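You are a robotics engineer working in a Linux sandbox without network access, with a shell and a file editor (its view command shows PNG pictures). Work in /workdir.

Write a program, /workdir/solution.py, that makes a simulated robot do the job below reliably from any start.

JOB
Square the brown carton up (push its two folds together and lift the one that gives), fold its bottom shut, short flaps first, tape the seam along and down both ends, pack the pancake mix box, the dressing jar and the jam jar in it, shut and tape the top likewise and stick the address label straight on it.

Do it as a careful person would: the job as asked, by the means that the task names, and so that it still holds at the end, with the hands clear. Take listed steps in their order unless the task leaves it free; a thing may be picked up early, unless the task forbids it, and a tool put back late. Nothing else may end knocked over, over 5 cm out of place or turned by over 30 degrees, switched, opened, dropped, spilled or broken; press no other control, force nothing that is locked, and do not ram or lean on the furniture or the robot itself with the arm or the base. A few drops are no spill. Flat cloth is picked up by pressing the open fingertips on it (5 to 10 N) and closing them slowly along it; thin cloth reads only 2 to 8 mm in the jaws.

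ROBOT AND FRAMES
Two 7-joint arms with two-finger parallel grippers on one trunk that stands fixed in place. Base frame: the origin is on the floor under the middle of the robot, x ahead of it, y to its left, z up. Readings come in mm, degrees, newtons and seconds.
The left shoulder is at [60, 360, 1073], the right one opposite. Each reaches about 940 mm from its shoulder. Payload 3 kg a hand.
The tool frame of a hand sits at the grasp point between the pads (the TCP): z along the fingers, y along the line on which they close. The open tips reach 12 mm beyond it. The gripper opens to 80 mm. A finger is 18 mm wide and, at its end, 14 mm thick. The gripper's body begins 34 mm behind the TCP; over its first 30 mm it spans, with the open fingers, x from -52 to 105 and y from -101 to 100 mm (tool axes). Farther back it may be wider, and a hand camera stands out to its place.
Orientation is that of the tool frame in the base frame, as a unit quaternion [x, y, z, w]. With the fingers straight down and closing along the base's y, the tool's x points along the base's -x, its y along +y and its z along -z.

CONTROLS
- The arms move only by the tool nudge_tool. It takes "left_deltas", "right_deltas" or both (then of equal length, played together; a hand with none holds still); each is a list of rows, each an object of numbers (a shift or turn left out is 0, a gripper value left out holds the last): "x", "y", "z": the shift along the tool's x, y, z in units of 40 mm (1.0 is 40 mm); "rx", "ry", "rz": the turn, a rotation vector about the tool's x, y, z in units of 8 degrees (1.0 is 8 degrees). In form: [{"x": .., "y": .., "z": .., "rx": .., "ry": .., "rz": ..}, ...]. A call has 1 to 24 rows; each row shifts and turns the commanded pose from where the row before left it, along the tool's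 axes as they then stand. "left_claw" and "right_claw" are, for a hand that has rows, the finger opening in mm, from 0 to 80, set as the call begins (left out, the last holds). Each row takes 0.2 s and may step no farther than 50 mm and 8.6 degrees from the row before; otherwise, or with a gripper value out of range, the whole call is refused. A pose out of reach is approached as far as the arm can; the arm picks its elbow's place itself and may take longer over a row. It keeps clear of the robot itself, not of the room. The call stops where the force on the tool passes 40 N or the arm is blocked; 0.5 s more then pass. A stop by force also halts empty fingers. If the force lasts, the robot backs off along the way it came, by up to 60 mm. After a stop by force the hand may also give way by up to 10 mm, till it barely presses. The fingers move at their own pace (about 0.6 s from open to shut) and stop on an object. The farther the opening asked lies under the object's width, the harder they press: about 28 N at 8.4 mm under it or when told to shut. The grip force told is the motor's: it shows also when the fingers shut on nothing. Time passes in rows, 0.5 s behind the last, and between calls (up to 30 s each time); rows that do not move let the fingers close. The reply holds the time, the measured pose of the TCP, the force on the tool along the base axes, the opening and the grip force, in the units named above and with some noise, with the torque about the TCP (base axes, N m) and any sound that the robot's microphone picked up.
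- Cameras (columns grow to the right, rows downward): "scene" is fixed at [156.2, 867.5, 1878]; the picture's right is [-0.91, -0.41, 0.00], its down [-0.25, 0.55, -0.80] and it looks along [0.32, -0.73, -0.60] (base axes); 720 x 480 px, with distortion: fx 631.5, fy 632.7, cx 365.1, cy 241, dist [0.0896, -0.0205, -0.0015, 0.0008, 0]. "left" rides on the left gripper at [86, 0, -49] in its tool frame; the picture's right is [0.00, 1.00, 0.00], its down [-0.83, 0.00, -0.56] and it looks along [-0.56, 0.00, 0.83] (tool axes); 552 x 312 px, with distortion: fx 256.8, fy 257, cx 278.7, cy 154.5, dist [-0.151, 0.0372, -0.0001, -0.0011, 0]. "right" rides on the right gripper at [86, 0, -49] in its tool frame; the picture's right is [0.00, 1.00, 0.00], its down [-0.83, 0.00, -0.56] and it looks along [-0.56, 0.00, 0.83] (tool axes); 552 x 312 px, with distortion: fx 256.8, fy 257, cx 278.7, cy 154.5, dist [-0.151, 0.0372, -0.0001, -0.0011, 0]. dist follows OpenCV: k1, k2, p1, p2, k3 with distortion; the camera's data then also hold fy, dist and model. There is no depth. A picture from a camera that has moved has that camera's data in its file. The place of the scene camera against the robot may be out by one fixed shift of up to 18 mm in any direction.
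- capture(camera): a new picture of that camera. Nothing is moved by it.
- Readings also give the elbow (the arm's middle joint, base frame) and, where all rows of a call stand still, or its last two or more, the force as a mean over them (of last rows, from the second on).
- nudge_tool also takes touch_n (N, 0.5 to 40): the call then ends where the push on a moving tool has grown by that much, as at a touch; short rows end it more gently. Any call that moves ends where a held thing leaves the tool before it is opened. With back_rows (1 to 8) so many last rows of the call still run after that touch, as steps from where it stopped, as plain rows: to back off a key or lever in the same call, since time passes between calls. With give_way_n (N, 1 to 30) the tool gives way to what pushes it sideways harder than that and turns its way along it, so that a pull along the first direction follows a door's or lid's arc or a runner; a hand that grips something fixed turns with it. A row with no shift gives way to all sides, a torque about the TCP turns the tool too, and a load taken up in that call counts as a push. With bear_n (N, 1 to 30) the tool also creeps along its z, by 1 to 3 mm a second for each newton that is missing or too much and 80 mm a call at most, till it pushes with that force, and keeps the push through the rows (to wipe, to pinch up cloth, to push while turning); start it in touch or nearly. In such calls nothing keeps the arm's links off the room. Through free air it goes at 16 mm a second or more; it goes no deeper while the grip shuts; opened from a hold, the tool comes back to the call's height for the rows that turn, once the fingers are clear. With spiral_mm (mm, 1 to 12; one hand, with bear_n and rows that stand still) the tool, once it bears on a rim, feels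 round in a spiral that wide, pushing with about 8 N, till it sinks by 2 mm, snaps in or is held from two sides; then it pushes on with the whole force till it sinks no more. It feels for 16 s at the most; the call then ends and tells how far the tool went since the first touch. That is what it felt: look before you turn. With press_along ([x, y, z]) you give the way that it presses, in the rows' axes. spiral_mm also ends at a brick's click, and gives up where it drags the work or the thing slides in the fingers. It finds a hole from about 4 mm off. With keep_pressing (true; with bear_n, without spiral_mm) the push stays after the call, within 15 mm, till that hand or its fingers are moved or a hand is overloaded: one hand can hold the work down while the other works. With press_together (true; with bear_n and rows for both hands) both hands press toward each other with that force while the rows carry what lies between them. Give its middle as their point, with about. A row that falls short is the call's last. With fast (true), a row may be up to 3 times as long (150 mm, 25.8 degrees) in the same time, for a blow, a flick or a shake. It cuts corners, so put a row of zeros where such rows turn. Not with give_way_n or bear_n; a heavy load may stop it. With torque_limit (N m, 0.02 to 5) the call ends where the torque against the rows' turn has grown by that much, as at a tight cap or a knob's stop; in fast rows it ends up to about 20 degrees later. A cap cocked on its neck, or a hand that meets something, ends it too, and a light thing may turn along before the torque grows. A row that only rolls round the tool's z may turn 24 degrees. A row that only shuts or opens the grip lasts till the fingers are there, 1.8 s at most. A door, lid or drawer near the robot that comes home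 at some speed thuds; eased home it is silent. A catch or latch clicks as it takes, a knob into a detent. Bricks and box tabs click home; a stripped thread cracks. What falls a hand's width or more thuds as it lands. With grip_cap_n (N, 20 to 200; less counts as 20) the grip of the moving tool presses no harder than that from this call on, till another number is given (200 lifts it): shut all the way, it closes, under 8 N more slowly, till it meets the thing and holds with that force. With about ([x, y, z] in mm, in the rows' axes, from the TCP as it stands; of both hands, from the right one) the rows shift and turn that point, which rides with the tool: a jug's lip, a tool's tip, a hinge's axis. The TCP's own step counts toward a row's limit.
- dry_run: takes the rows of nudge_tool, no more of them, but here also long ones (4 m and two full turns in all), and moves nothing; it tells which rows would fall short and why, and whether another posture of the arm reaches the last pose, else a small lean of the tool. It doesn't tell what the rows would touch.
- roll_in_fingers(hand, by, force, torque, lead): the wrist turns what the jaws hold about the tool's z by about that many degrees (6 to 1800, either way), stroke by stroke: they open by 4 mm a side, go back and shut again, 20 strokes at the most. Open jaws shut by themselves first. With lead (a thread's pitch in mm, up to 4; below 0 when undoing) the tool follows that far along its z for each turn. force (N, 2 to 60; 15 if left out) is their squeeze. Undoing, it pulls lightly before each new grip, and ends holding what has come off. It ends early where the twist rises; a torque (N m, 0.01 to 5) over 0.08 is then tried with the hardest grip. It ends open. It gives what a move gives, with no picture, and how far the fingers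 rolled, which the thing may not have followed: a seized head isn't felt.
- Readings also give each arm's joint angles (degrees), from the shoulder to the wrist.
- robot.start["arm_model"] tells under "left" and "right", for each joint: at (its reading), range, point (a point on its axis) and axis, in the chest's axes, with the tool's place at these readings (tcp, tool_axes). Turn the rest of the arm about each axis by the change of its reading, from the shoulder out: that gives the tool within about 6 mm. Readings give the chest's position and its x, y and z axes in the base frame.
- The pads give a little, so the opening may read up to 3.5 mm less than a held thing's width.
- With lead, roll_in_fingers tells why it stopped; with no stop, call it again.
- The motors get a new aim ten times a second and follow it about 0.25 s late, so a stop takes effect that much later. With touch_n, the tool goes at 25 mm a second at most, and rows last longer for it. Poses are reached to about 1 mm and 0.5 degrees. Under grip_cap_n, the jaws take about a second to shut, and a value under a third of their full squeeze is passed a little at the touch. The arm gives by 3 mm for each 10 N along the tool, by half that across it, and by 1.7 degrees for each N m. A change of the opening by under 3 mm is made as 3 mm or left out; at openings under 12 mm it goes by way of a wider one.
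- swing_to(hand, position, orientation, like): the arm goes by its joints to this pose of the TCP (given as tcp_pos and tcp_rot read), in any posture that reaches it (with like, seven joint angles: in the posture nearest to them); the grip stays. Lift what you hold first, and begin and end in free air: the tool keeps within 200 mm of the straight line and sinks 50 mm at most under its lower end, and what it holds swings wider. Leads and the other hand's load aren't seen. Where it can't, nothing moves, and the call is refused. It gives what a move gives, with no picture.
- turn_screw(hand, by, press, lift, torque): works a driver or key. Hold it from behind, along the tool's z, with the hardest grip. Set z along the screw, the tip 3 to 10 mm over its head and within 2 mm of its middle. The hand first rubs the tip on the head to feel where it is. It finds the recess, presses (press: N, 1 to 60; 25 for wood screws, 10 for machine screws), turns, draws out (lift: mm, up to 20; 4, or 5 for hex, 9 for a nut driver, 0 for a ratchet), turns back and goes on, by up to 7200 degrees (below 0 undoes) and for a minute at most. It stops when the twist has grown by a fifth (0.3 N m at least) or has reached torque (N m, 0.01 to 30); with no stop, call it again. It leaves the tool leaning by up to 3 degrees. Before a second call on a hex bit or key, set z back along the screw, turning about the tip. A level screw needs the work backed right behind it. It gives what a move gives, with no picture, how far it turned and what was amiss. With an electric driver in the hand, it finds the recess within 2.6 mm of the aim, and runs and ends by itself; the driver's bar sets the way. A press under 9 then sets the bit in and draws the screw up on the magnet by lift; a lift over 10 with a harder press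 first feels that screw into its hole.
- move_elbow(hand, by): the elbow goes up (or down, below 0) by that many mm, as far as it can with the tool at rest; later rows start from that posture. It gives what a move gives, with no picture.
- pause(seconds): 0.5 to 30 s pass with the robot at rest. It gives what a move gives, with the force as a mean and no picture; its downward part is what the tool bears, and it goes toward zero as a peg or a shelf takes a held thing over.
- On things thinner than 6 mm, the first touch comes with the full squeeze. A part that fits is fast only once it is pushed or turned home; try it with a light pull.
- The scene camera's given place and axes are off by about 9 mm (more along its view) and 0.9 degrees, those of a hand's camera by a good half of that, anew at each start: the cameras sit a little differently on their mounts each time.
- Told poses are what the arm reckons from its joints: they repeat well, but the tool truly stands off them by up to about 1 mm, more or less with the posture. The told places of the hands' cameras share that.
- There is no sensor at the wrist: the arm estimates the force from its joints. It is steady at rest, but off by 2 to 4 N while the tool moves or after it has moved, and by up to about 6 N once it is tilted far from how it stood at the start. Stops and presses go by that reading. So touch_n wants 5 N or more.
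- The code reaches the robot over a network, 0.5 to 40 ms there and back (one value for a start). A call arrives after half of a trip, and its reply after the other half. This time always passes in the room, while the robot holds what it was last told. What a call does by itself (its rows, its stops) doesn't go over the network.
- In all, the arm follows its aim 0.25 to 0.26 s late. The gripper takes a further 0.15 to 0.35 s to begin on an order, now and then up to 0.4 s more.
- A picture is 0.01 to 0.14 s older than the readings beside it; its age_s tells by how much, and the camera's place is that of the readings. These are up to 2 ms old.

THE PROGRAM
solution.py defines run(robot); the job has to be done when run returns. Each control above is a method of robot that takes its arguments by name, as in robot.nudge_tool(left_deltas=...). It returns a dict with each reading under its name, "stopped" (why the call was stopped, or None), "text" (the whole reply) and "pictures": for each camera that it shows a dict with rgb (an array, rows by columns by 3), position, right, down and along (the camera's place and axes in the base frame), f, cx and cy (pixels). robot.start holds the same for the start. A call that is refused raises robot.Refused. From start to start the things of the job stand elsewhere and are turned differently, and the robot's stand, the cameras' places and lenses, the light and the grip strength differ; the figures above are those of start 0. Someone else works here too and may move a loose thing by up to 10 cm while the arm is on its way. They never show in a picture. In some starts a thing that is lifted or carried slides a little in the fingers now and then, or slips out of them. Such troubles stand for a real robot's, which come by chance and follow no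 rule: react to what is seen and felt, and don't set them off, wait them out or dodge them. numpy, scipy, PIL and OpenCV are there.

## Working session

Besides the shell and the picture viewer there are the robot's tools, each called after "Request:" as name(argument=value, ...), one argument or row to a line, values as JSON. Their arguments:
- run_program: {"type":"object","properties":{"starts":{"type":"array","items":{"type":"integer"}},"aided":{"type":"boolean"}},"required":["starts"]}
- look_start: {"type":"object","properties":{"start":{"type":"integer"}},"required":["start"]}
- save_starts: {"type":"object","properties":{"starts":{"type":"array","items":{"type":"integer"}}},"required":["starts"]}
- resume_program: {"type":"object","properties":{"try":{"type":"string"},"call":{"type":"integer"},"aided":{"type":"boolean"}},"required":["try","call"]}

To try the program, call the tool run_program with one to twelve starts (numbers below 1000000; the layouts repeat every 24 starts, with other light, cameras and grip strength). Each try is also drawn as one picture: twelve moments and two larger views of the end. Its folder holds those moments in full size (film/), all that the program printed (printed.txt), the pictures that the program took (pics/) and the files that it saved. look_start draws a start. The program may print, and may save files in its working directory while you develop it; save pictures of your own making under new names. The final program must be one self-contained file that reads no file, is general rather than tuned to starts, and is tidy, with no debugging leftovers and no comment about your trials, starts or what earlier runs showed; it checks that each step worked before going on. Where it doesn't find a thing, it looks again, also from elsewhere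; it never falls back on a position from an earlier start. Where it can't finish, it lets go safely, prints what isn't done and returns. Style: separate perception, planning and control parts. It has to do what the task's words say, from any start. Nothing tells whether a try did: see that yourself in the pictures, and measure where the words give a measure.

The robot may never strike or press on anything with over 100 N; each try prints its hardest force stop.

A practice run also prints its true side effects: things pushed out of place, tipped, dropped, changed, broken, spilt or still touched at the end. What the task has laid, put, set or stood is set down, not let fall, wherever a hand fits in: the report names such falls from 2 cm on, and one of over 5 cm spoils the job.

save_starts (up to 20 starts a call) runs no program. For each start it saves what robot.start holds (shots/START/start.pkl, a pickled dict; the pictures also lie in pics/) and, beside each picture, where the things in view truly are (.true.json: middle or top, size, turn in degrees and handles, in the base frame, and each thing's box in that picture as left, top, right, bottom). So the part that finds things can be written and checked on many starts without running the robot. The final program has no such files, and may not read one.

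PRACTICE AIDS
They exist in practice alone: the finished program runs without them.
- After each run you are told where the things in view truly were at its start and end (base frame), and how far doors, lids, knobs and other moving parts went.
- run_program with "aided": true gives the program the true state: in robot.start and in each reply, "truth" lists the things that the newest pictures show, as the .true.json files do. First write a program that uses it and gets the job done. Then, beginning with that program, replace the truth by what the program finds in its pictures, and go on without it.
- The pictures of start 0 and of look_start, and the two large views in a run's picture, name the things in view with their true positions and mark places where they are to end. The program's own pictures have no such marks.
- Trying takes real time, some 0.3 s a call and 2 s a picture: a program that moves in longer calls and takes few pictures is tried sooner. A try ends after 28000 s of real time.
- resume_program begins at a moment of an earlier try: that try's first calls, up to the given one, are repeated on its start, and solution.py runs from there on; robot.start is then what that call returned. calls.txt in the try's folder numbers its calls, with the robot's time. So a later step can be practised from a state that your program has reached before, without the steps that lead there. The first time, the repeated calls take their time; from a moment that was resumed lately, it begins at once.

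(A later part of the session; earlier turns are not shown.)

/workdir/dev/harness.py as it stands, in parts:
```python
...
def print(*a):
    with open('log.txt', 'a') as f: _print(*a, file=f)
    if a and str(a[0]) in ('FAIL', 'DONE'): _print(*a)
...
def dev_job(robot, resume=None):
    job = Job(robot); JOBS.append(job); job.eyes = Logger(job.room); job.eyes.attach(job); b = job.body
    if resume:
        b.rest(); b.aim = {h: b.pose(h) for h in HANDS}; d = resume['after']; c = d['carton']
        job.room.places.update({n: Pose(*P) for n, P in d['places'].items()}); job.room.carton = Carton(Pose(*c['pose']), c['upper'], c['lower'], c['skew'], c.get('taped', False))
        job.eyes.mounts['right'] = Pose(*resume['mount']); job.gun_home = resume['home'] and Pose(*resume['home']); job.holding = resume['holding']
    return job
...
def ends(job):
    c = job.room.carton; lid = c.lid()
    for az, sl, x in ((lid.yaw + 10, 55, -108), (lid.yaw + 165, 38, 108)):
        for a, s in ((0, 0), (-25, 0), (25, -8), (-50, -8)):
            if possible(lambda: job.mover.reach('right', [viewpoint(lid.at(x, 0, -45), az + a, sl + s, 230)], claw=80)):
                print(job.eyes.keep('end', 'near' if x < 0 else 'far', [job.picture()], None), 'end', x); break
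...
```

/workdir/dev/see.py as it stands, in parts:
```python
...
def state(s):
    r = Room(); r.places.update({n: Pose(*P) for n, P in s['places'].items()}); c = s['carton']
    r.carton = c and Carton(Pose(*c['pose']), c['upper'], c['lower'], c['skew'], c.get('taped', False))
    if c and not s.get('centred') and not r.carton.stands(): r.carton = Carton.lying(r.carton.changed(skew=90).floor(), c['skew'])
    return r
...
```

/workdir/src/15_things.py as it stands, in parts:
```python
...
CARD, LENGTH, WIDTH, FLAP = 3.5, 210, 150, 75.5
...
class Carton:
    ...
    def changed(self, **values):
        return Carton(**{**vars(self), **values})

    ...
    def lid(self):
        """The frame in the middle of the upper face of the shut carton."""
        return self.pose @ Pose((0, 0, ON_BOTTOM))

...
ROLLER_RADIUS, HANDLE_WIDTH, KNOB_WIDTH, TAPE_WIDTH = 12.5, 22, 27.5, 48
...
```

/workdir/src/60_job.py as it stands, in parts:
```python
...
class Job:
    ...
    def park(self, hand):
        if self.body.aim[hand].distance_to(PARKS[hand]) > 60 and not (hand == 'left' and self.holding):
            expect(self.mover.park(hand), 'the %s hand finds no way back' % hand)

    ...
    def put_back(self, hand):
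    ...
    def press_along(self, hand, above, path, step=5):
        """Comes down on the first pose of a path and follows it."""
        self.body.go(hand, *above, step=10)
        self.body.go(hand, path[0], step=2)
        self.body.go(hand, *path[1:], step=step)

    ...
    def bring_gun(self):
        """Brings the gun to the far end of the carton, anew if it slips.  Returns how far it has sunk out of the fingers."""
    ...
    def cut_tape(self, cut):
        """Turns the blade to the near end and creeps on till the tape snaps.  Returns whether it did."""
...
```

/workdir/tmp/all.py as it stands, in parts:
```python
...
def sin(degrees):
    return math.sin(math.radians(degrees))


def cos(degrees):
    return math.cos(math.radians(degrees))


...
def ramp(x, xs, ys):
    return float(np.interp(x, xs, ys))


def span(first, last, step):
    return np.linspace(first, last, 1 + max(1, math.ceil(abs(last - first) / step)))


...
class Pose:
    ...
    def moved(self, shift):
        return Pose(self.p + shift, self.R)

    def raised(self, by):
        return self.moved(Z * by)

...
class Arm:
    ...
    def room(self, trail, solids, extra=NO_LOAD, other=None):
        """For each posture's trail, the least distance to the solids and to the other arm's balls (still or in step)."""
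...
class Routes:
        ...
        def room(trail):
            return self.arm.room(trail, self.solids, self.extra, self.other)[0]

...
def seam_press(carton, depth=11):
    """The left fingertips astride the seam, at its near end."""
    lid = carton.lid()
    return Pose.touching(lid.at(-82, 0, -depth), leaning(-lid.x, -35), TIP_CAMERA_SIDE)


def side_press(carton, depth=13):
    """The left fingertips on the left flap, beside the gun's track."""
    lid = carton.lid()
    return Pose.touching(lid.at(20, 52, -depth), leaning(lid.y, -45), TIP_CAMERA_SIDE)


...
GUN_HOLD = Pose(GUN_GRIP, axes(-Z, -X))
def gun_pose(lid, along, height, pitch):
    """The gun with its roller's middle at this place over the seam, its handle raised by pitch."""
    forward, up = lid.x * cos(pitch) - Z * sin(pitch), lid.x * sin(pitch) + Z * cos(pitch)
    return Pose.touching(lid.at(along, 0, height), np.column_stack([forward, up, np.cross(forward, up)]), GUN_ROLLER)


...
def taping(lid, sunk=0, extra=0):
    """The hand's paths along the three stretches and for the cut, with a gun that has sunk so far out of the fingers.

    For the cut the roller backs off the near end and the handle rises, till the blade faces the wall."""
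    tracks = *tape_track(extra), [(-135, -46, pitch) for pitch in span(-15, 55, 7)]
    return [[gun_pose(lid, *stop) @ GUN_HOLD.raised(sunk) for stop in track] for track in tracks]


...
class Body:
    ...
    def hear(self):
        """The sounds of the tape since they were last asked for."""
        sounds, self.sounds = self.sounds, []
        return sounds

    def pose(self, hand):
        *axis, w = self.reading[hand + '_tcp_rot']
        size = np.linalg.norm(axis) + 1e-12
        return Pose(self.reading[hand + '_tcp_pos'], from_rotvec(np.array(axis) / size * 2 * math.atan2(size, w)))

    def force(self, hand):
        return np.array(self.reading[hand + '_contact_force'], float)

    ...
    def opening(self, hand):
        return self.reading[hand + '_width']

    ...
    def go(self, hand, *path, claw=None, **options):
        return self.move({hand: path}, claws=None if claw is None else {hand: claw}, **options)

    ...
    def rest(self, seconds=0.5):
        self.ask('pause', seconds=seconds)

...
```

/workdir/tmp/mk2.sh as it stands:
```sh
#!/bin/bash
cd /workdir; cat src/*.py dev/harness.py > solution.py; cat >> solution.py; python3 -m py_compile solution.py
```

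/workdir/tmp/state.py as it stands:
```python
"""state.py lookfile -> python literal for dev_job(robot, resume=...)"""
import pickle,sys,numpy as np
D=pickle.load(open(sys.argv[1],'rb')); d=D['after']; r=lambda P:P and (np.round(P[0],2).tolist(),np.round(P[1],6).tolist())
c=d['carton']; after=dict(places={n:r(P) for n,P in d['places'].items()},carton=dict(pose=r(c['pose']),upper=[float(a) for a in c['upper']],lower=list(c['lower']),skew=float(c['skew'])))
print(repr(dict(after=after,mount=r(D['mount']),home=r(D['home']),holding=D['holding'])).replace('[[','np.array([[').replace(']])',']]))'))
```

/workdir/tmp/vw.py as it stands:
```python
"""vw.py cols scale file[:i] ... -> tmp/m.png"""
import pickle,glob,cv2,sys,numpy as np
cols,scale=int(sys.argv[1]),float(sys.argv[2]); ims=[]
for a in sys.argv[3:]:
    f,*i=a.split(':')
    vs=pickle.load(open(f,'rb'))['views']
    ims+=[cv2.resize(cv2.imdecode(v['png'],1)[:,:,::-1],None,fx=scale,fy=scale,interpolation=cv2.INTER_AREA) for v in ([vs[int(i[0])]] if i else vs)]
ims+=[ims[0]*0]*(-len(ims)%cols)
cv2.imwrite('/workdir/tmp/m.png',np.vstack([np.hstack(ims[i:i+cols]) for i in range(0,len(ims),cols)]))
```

Request:
resume_program(
  try="085_start38",
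  call=214,
  aided=true,
)

```text
start 38: the program crashed; ended at 531 s after 50 calls; force stops 1, the hardest at 41 N; side effects: food carton back bottom is still touched; tape gun is still touched; picture: runs/087_start38/film.png
truly, at the start (base frame, mm): brown carton middle [707.0, -255.0, 742.0], turned -90.0 degrees; pancake mix box middle [665.0, 72.0, 761.0], turned -45.0 degrees; brown carton inside top [662.0, -255.0, 818.0], turned -90.0 degrees; dressing jar middle [810.0, -85.0, 772.0], turned 26.0 degrees; jam jar middle [774.0, 36.0, 772.0], turned -124.0 degrees; address label middle [687.0, -615.0, 815.0], turned -90.0 degrees; brown carton back bottom flap middle [618.0, -405.0, 751.0], turned to 0.0 degrees (shut 90.0, open 0.0); brown carton right bottom flap middle [622.0, -435.0, 744.0], turned to -0.0 degrees (shut 90.0, open 0.0); brown carton front bottom flap middle [618.0, -255.0, 742.0], turned to 0.0 degrees (shut 90.0, open 0.0); brown carton left bottom flap middle [622.0, -225.0, 748.0], turned to 0.0 degrees (shut 90.0, open 0.0); brown carton back wall middle [707.0, -405.0, 751.0], turned to 178.0 degrees (shut 90.0, open 0.0); brown carton left wall middle [707.0, -225.0, 748.0], turned to 2.0 degrees (shut 90.0, open 0.0); label feeder middle [713.0, -615.0, 777.0], turned -90.0 degrees; brown carton back top flap middle [796.0, -405.0, 751.0], turned to 0.0 degrees (shut 90.0, open 0.0); brown carton front top flap middle [796.0, -255.0, 742.0], turned to 0.0 degrees (shut 90.0, open 0.0)
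truly, at the end (base frame, mm): brown carton middle [645.0, -285.0, 866.0], turned -2.0 degrees; pancake mix box middle [661.0, 81.0, 761.0], turned -15.0 degrees; dressing jar middle [842.0, -54.0, 772.0], turned 26.0 degrees; jam jar middle [774.0, 36.0, 772.0], turned -124.0 degrees; address label middle [687.0, -615.0, 815.0], turned -90.0 degrees; brown carton back bottom flap middle [655.0, -170.0, 917.0], turned to 90.3 degrees (shut 90.0, open 0.0); red tape gun middle [698.0, -209.0, 1079.0], turned -2.0 degrees; brown carton back wall middle [656.0, -132.0, 866.0], turned to 92.2 degrees (shut 90.0, open 0.0); brown carton front bottom flap middle [646.0, -247.0, 917.0], turned to 90.3 degrees (shut 90.0, open 0.0); brown carton left bottom flap middle [582.0, -208.0, 913.0], turned to 90.0 degrees (shut 90.0, open 0.0); brown carton right wall middle [757.0, -213.0, 866.0], turned to 87.8 degrees (shut 90.0, open 0.0); brown carton left wall middle [544.0, -205.0, 866.0], turned to 87.8 degrees (shut 90.0, open 0.0); brown carton back top flap middle [656.0, -135.0, 778.0], turned to 4.6 degrees (shut 90.0, open 0.0); brown carton right top flap middle [757.0, -213.0, 781.0], turned to -0.0 degrees (shut 90.0, open 0.0); brown carton left top flap middle [544.0, -205.0, 781.0], turned to -0.0 degrees (shut 90.0, open 0.0); leaflet middle [971.0, -120.0, 885.0], turned -90.0 degrees
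truly, parts that move: brown carton back bottom flap turns from 90 (shut) to 0 (open) degrees: 0 at the start, 0 to 90.3 on the way, 90.3 at the end; brown carton right bottom flap turns from 90 (shut) to 0 (open) degrees: -0 at the start, -0 to 90 on the way, 90 at the end; brown carton front bottom flap turns from 90 (shut) to 0 (open) degrees: 0 at the start, 0 to 90.3 on the way, 90.3 at the end; brown carton left bottom flap turns from 90 (shut) to 0 (open) degrees: 0 at the start, 0 to 90 on the way, 90 at the end; brown carton back wall turns from 90 (shut) to 0 (open) degrees: 178 at the start, 92.2 to 178 on the way, 92.2 at the end; brown carton left wall turns from 90 (shut) to 0 (open) degrees: 2 at the start, 2 to 87.8 on the way, 87.8 at the end; brown carton back top flap turns from 90 (shut) to 0 (open) degrees: 0 at the start, 0 to 14.4 on the way, 4.6 at the end; brown carton front top flap turns from 90 (shut) to 0 (open) degrees: 0 at the start, -5.2 to 0 on the way, -4.9 at the end
Traceback (most recent call last):
  File "solution.py", line 2715, in run
    b.go('right', *top[5:], step=5, swivel=2); show('top')
    ~~~~^^^^^^^^^^^^^^^^^^^^^^^^^^^^^^^^^^^^^
  File "solution.py", line 1820, in go
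    return self.move({hand: path}, claws=None if claw is None else {hand: claw}, **options)
           ~~~~~~~~~^^^^^^^^^^^^^^^^^^^^^^^^^^^^^^^^^^^^^^^^^^^^^^^^^^^^^^^^^^^^^^^^^^^^^^^
  File "solution.py", line 1809, in move
    reply = self.ask('nudge_tool', **deltas, **openings, **options)
  File "solution.py", line 2621, in asked
    rep = ask(control, **k); s.calls += 1
  File "solution.py", line 1770, in ask
    raise Trouble(reply['stopped'])
<run_path>.Trouble: stopped in row 4 (left hand): the force on the tool passed its limit at 41 N (the readings are from after the stop); the commanded pose is now the measured one
```

```bash
cd /workdir; cat runs/087*/log.txt | cut -c1-150; python3 tmp/vw.py 2 1 $(ls runs/087*/look*.pkl | tail -2)
```

```text
    1 t456 r   tape 62/86 [ 793.1 -468.5] 87   
    2 t466 r   tape 72/79 [ 793.6 -469.5] 87 err(-0.4 -0.5 0.2)  
    3 t474 seat [ 3.6  1.2 19.9] [ 2.2 -0.1 -1.6] 22.1 (array([-32.7,  16.6,  -0.8]), 0, 87)
  NOTE sunk (np.float64(0.4), np.float64(3.9), array([-13.1, -13.8]))
    4 t495 start [ 6.   2.  35.7] [ 3.1  3.1 -5.4] 22.1 (array([-33.3,  17.9,  -0.5]), 91, 167)
    free F [ 2.3  3.3 -5.7] 22.1 []
    8 F [ 3.5  1.8 -4.6] 22.1 []
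    6 F [ 5.6 -1.1 -4.9] 22.1 []
    4 F [ 5.9 -0.4 -3.8] 22.1 ['rip']
    2 F [ 6.3 -0.3 -3.6] 22.1 []
    0 F [ 6.3  1.7 -4.6] 22.4 []
    -2 F [ 6.6  0.7 -5.4] 22.8 []
    -4 F [ 6.3 -0.5 -5.8] 22.8 []
    far1 F [ 3.   1.1 -4.7] 22.8 []
    far2 F [ 2.8 -0.3 -5.8] 22.8 []
    far3 F [ 4.   0.8 -5.2] 22.8 []
    far4 F [ 2.6  1.8 -7.4] 22.8 []
    far5 F [ 3.4 -0.4 -5.4] 22.8 []
    far6 F [ 3.9  0.4 -3.2] 22.4 []
    far7 F [ 5.4  0.7 -3.3] 22.4 []
    far8 F [ 3.8  1.3 -3.7] 22.4 []
    far9 F [ 3.3 -0.4 -3.3] 22.1 []
    far10 F [ 3.4  0.7 -3.1] 22.1 []
    far11 F [ 3.7  1.4 -1. ] 22.1 ['rip']
    top F [5.5 1.  4.1] 23.1 ['rip']
```

View /workdir/tmp/m.png

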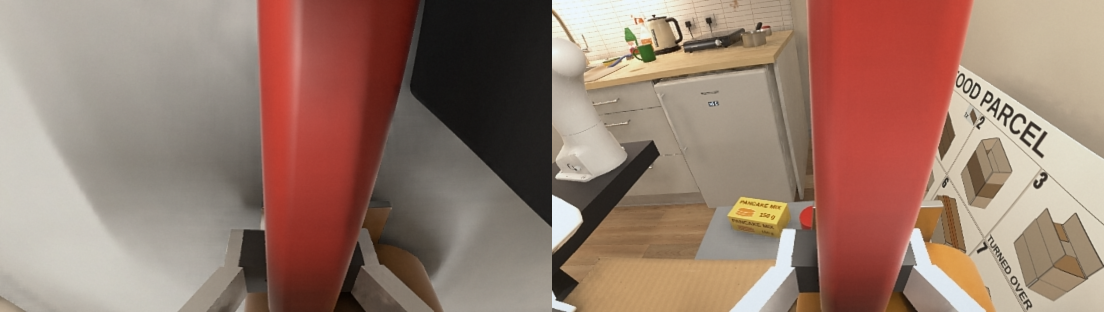

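```bash
cd /workdir; cat > tmp/ex_tape.sh <<'EE'
S=$(python3 tmp/state.py runs/085_start38/look019.pkl); tmp/mk2.sh <<E
def run(robot):
    job = dev_job(robot, resume=$S); b = job.body; carton = job.room.carton; lid = carton.lid(); ahead = lid.x
    b.aim['left'] = seam_press(carton)
    job.stage_gun = lambda: None
    sunk = job.bring_gun(); far, top, near, cut = taping(lid, sunk, 0)
    def show(tag):
        s = b.hear(); print('   ', tag, 'F', b.force('right'), b.opening('right'), s); return s
    end = LENGTH / 2 + CARD
    at = lambda bite, h, pitch: gun_pose(lid, end + ROLLER_RADIUS - bite, h, pitch) @ GUN_HOLD
    b.go('right', at(-5, -44, $1), step=3); b.rest(); show('free'); bite = 3
    for h in (-44, -27, -9):
        for k in range(5):
            b.go('right', at(bite, h, $1), step=3)
            if 'rip' in show((h, bite)): break
            bite += 1.5
    b.go('right', at(bite, 0, $1), step=3); show('edge')
    for a in span(15, 90, 15):
        gap = ramp(a, (0, 90), (ROLLER_RADIUS - bite, 7.5))
        b.go('right', gun_pose(lid, end + gap * cos(a), 7.5 * sin(a), $1 - a * ($1 - 75) / 90) @ GUN_HOLD, step=3)
    show('corner')
    aside = side_press(carton)
    b.go('right', *top[:5], step=4); show('top')
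    b.go('left', b.aim['left'].raised(19), step=5)
    b.go('left', b.aim['left'].moved(carton.pose.y * 40 + Z * 30), aside.raised(39), claw=40)
    job.press_along('left', [aside.raised(18)], [aside] * 2)
    b.go('right', *top[5:], step=5, swivel=2); show('top')
    b.go('right', *near[:-5], step=3, swivel=3); show('corner')
    for k in range(-5, 0):
        b.go('right', near[k], step=3); show('near%d' % k)
    print(job.cut_tape(cut))
    b.go('left', b.aim['left'].moved(lid.y * 30 + Z * 60)); job.holding = False; job.park('left'); job.put_back('right')
    job.room.carton = carton.changed(taped=True); ends(job)
E
EE
bash tmp/ex_tape.sh 88
```

```text
(no output)
```

Request:
resume_program(
  try="085_start38",
  call=214,
  aided=true,
)

```text
start 38: the program ran to its end; ended at 617 s after 82 calls; force stops 0; side effects: none; picture: runs/088_start38/film.png
truly, at the start (base frame, mm): brown carton middle [707.0, -255.0, 742.0], turned -90.0 degrees; pancake mix box middle [665.0, 72.0, 761.0], turned -45.0 degrees; brown carton inside top [662.0, -255.0, 818.0], turned -90.0 degrees; dressing jar middle [810.0, -85.0, 772.0], turned 26.0 degrees; jam jar middle [774.0, 36.0, 772.0], turned -124.0 degrees; address label middle [687.0, -615.0, 815.0], turned -90.0 degrees; brown carton back bottom flap middle [618.0, -405.0, 751.0], turned to 0.0 degrees (shut 90.0, open 0.0); brown carton right bottom flap middle [622.0, -435.0, 744.0], turned to -0.0 degrees (shut 90.0, open 0.0); brown carton front bottom flap middle [618.0, -255.0, 742.0], turned to 0.0 degrees (shut 90.0, open 0.0); brown carton left bottom flap middle [622.0, -225.0, 748.0], turned to 0.0 degrees (shut 90.0, open 0.0); brown carton back wall middle [707.0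, -405.0, 751.0], turned to 178.0 degrees (shut 90.0, open 0.0); brown carton left wall middle [707.0, -225.0, 748.0], turned to 2.0 degrees (shut 90.0, open 0.0); label feeder middle [713.0, -615.0, 777.0], turned -90.0 degrees; brown carton back top flap middle [796.0, -405.0, 751.0], turned to 0.0 degrees (shut 90.0, open 0.0); brown carton front top flap middle [796.0, -255.0, 742.0], turned to 0.0 degrees (shut 90.0, open 0.0)
truly, at the end (base frame, mm): brown carton middle [649.0, -279.0, 866.0], turned -1.0 degrees; pancake mix box middle [661.0, 81.0, 761.0], turned -15.0 degrees; brown carton inside top [650.0, -203.0, 911.0], turned -1.0 degrees; dressing jar middle [842.0, -54.0, 772.0], turned 26.0 degrees; jam jar middle [774.0, 36.0, 772.0], turned -124.0 degrees; address label middle [687.0, -615.0, 815.0], turned -90.0 degrees; brown carton right bottom flap middle [721.0, -202.0, 913.0], turned to 90.0 degrees (shut 90.0, open 0.0); brown carton right wall middle [759.0, -204.0, 866.0], turned to 87.7 degrees (shut 90.0, open 0.0); brown carton front bottom flap middle [649.0, -241.0, 917.0], turned to 90.2 degrees (shut 90.0, open 0.0); brown carton back bottom flap middle [656.0, -164.0, 917.0], turned to 90.3 degrees (shut 90.0, open 0.0); brown carton back wall middle [657.0, -126.0, 866.0], turned to 92.3 degrees (shut 90.0, open 0.0); brown carton right top flap middle [759.0, -204.0, 782.0], turned to -0.0 degrees (shut 90.0, open 0.0); brown carton left bottom flap middle [584.0, -203.0, 913.0], turned to 90.0 degrees (shut 90.0, open 0.0); leaflet middle [971.0, -120.0, 885.0], turned -90.0 degrees; brown carton front top flap middle [649.0, -280.0, 778.0], turned to -0.7 degrees (shut 90.0, open 0.0); brown carton back top flap middle [657.0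, -127.0, 778.0], turned to 1.4 degrees (shut 90.0, open 0.0)
truly, parts that move: brown carton back bottom flap turns from 90 (shut) to 0 (open) degrees: 0 at the start, 0 to 90.3 on the way, 90.3 at the end; brown carton right bottom flap turns from 90 (shut) to 0 (open) degrees: -0 at the start, -0 to 90 on the way, 90 at the end; brown carton front bottom flap turns from 90 (shut) to 0 (open) degrees: 0 at the start, 0 to 90.3 on the way, 90.2 at the end; brown carton left bottom flap turns from 90 (shut) to 0 (open) degrees: 0 at the start, 0 to 90 on the way, 90 at the end; brown carton back wall turns from 90 (shut) to 0 (open) degrees: 178 at the start, 92.2 to 178 on the way, 92.3 at the end; brown carton left wall turns from 90 (shut) to 0 (open) degrees: 2 at the start, 2 to 87.8 on the way, 87.7 at the end; brown carton back top flap turns from 90 (shut) to 0 (open) degrees: 0 at the start, 0 to 7.5 on the way, 1.4 at the end; brown carton front top flap turns from 90 (shut) to 0 (open) degrees: 0 at the start, -5.1 to 0 on the way, -0.7 at the end
```

```bash
cd /workdir; cat runs/088*/log.txt | cut -c1-150; python3 tmp/vw.py 2 1.3 $(ls runs/088*/look*.pkl | tail -2)
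```

```text
    1 t453 r   tape 71/75 [ 793.7 -469.5] 87 err(-0.3 -0.5 0.2)  
    2 t460 seat [ 4.   1.1 20. ] [ 1.2  0.8 -0.5] 22.1 (array([-31.8,  17.4,   0.7]), 0, 87)
  NOTE sunk (np.float64(0.4), np.float64(4.6), array([-11.8, -14.3]))
    3 t494 start [ 3.5  0.6 19.2] [ 2.1  0.2 -4.2] 22.1 (array([-32.7,  17.3,   0.7]), 91, 170)
    free F [ 1.9  2.4 -4.5] 22.1 []
    (-44, 3) F [ 7.9  1.8 -6.4] 22.1 ['rip']
    (-27, 3) F [ 5.7  1.6 -4.6] 22.1 []
    (-27, 4.5) F [ 5.5  1.  -5.4] 22.1 ['rip']
    (-9, 4.5) F [ 4.7  0.5 -4.7] 22.1 []
    (-9, 6.0) F [ 5.2  1.  -5.9] 22.1 ['rip']
    edge F [ 6.7  0.5 -2.3] 22.1 []
    corner F [ 6.   1.1 -1.5] 22.1 ['rip']
    top F [1.8 1.4 3.5] 23.1 ['rip']
    top F [3.  0.4 0.5] 22.8 ['rip', 'rip', 'rip', 'rip', 'rip', 'rip', 'rip', 'rip', 'rip', 'rip']
    corner F [-5.9  3.  -3.8] 22.1 ['rip']
    near-5 F [-2.5 -0.8 -2.9] 22.1 []
    near-4 F [-4.1  1.3 -1.6] 22.1 ['rip']
    near-3 F [-5.   3.  -1.9] 22.1 []
    near-2 F [-7.3  0.5 -2.2] 22.1 ['rip']
    near-1 F [-5.8  2.4 -3.5] 22.1 []
    heard t575 ['heard: snap']
  NOTE cut (18, ['snap'])
True
    4 t610 end -108
    5 t618 end 108
```

View /workdir/tmp/m.png

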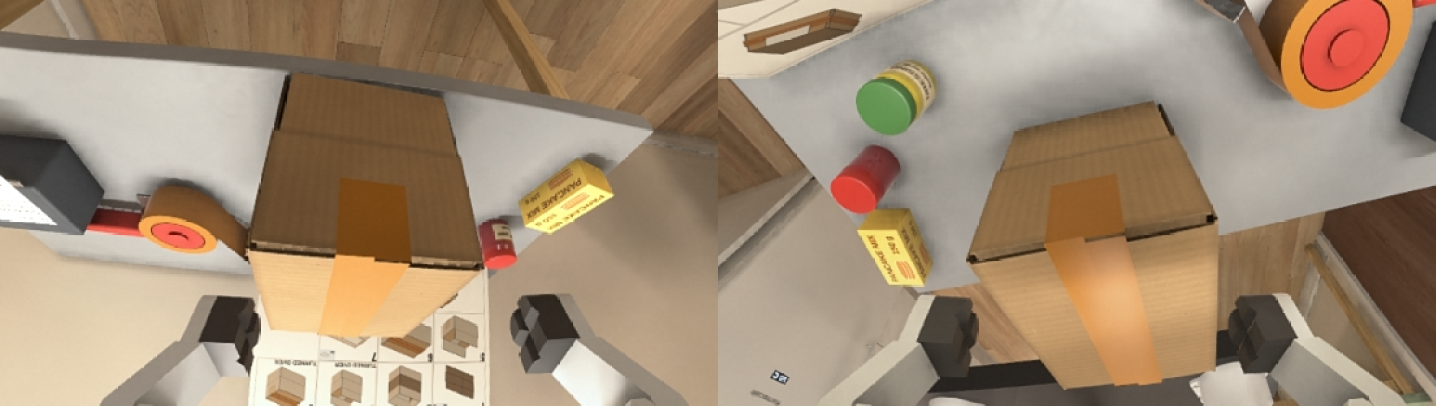

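```bash
cd /workdir; wc -l src/*.py; cat tmp/mk2.sh; cat tmp/sub.py; cat tmp/ex_tape.sh
```

```text
   210 src/10_geometry.py
   122 src/15_things.py
   218 src/20_pictures.py
   271 src/25_eyes.py
   233 src/30_arms.py
   314 src/40_plans.py
   372 src/45_choices.py
   194 src/50_body.py
   670 src/60_job.py
  2604 total
#!/bin/bash
cd /workdir; cat src/*.py dev/harness.py > solution.py; cat >> solution.py; python3 -m py_compile solution.py
import os; os.chdir('/workdir')
def sub(f,a,b,n=1):
    s=open(f).read(); assert a in s,(f,a); open(f,'w').write(s.replace(a,b,n))
S=$(python3 tmp/state.py runs/085_start38/look019.pkl); tmp/mk2.sh <<E
def run(robot):
    job = dev_job(robot, resume=$S); b = job.body; carton = job.room.carton; lid = carton.lid(); ahead = lid.x
    b.aim['left'] = seam_press(carton)
    job.stage_gun = lambda: None
    sunk = job.bring_gun(); far, top, near, cut = taping(lid, sunk, 0)
    def show(tag):
        s = b.hear(); print('   ', tag, 'F', b.force('right'), b.opening('right'), s); return s
    end = LENGTH / 2 + CARD
    at = lambda bite, h, pitch: gun_pose(lid, end + ROLLER_RADIUS - bite, h, pitch) @ GUN_HOLD
    b.go('right', at(-5, -44, $1), step=3); b.rest(); show('free'); bite = 3
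    for h in (-44, -27, -9):
        for k in range(5):
            b.go('right', at(bite, h, $1), step=3)
            if 'rip' in show((h, bite)): break
            bite += 1.5
    b.go('right', at(bite, 0, $1), step=3); show('edge')
    for a in span(15, 90, 15):
        gap = ramp(a, (0, 90), (ROLLER_RADIUS - bite, 7.5))
        b.go('right', gun_pose(lid, end + gap * cos(a), 7.5 * sin(a), $1 - a * ($1 - 75) / 90) @ GUN_HOLD, step=3)
    show('corner')
    aside = side_press(carton)
    b.go('right', *top[:5], step=4); show('top')
    b.go('left', b.aim['left'].raised(19), step=5)
    b.go('left', b.aim['left'].moved(carton.pose.y * 40 + Z * 30), aside.raised(39), claw=40)
    job.press_along('left', [aside.raised(18)], [aside] * 2)
    b.go('right', *top[5:], step=5, swivel=2); show('top')
    b.go('right', *near[:-5], step=3, swivel=3); show('corner')
    for k in range(-5, 0):
        b.go('right', near[k], step=3); show('near%d' % k)
    print(job.cut_tape(cut))
    b.go('left', b.aim['left'].moved(lid.y * 30 + Z * 60)); job.holding = False; job.park('left'); job.put_back('right')
    job.room.carton = carton.changed(taped=True); ends(job)
E
```

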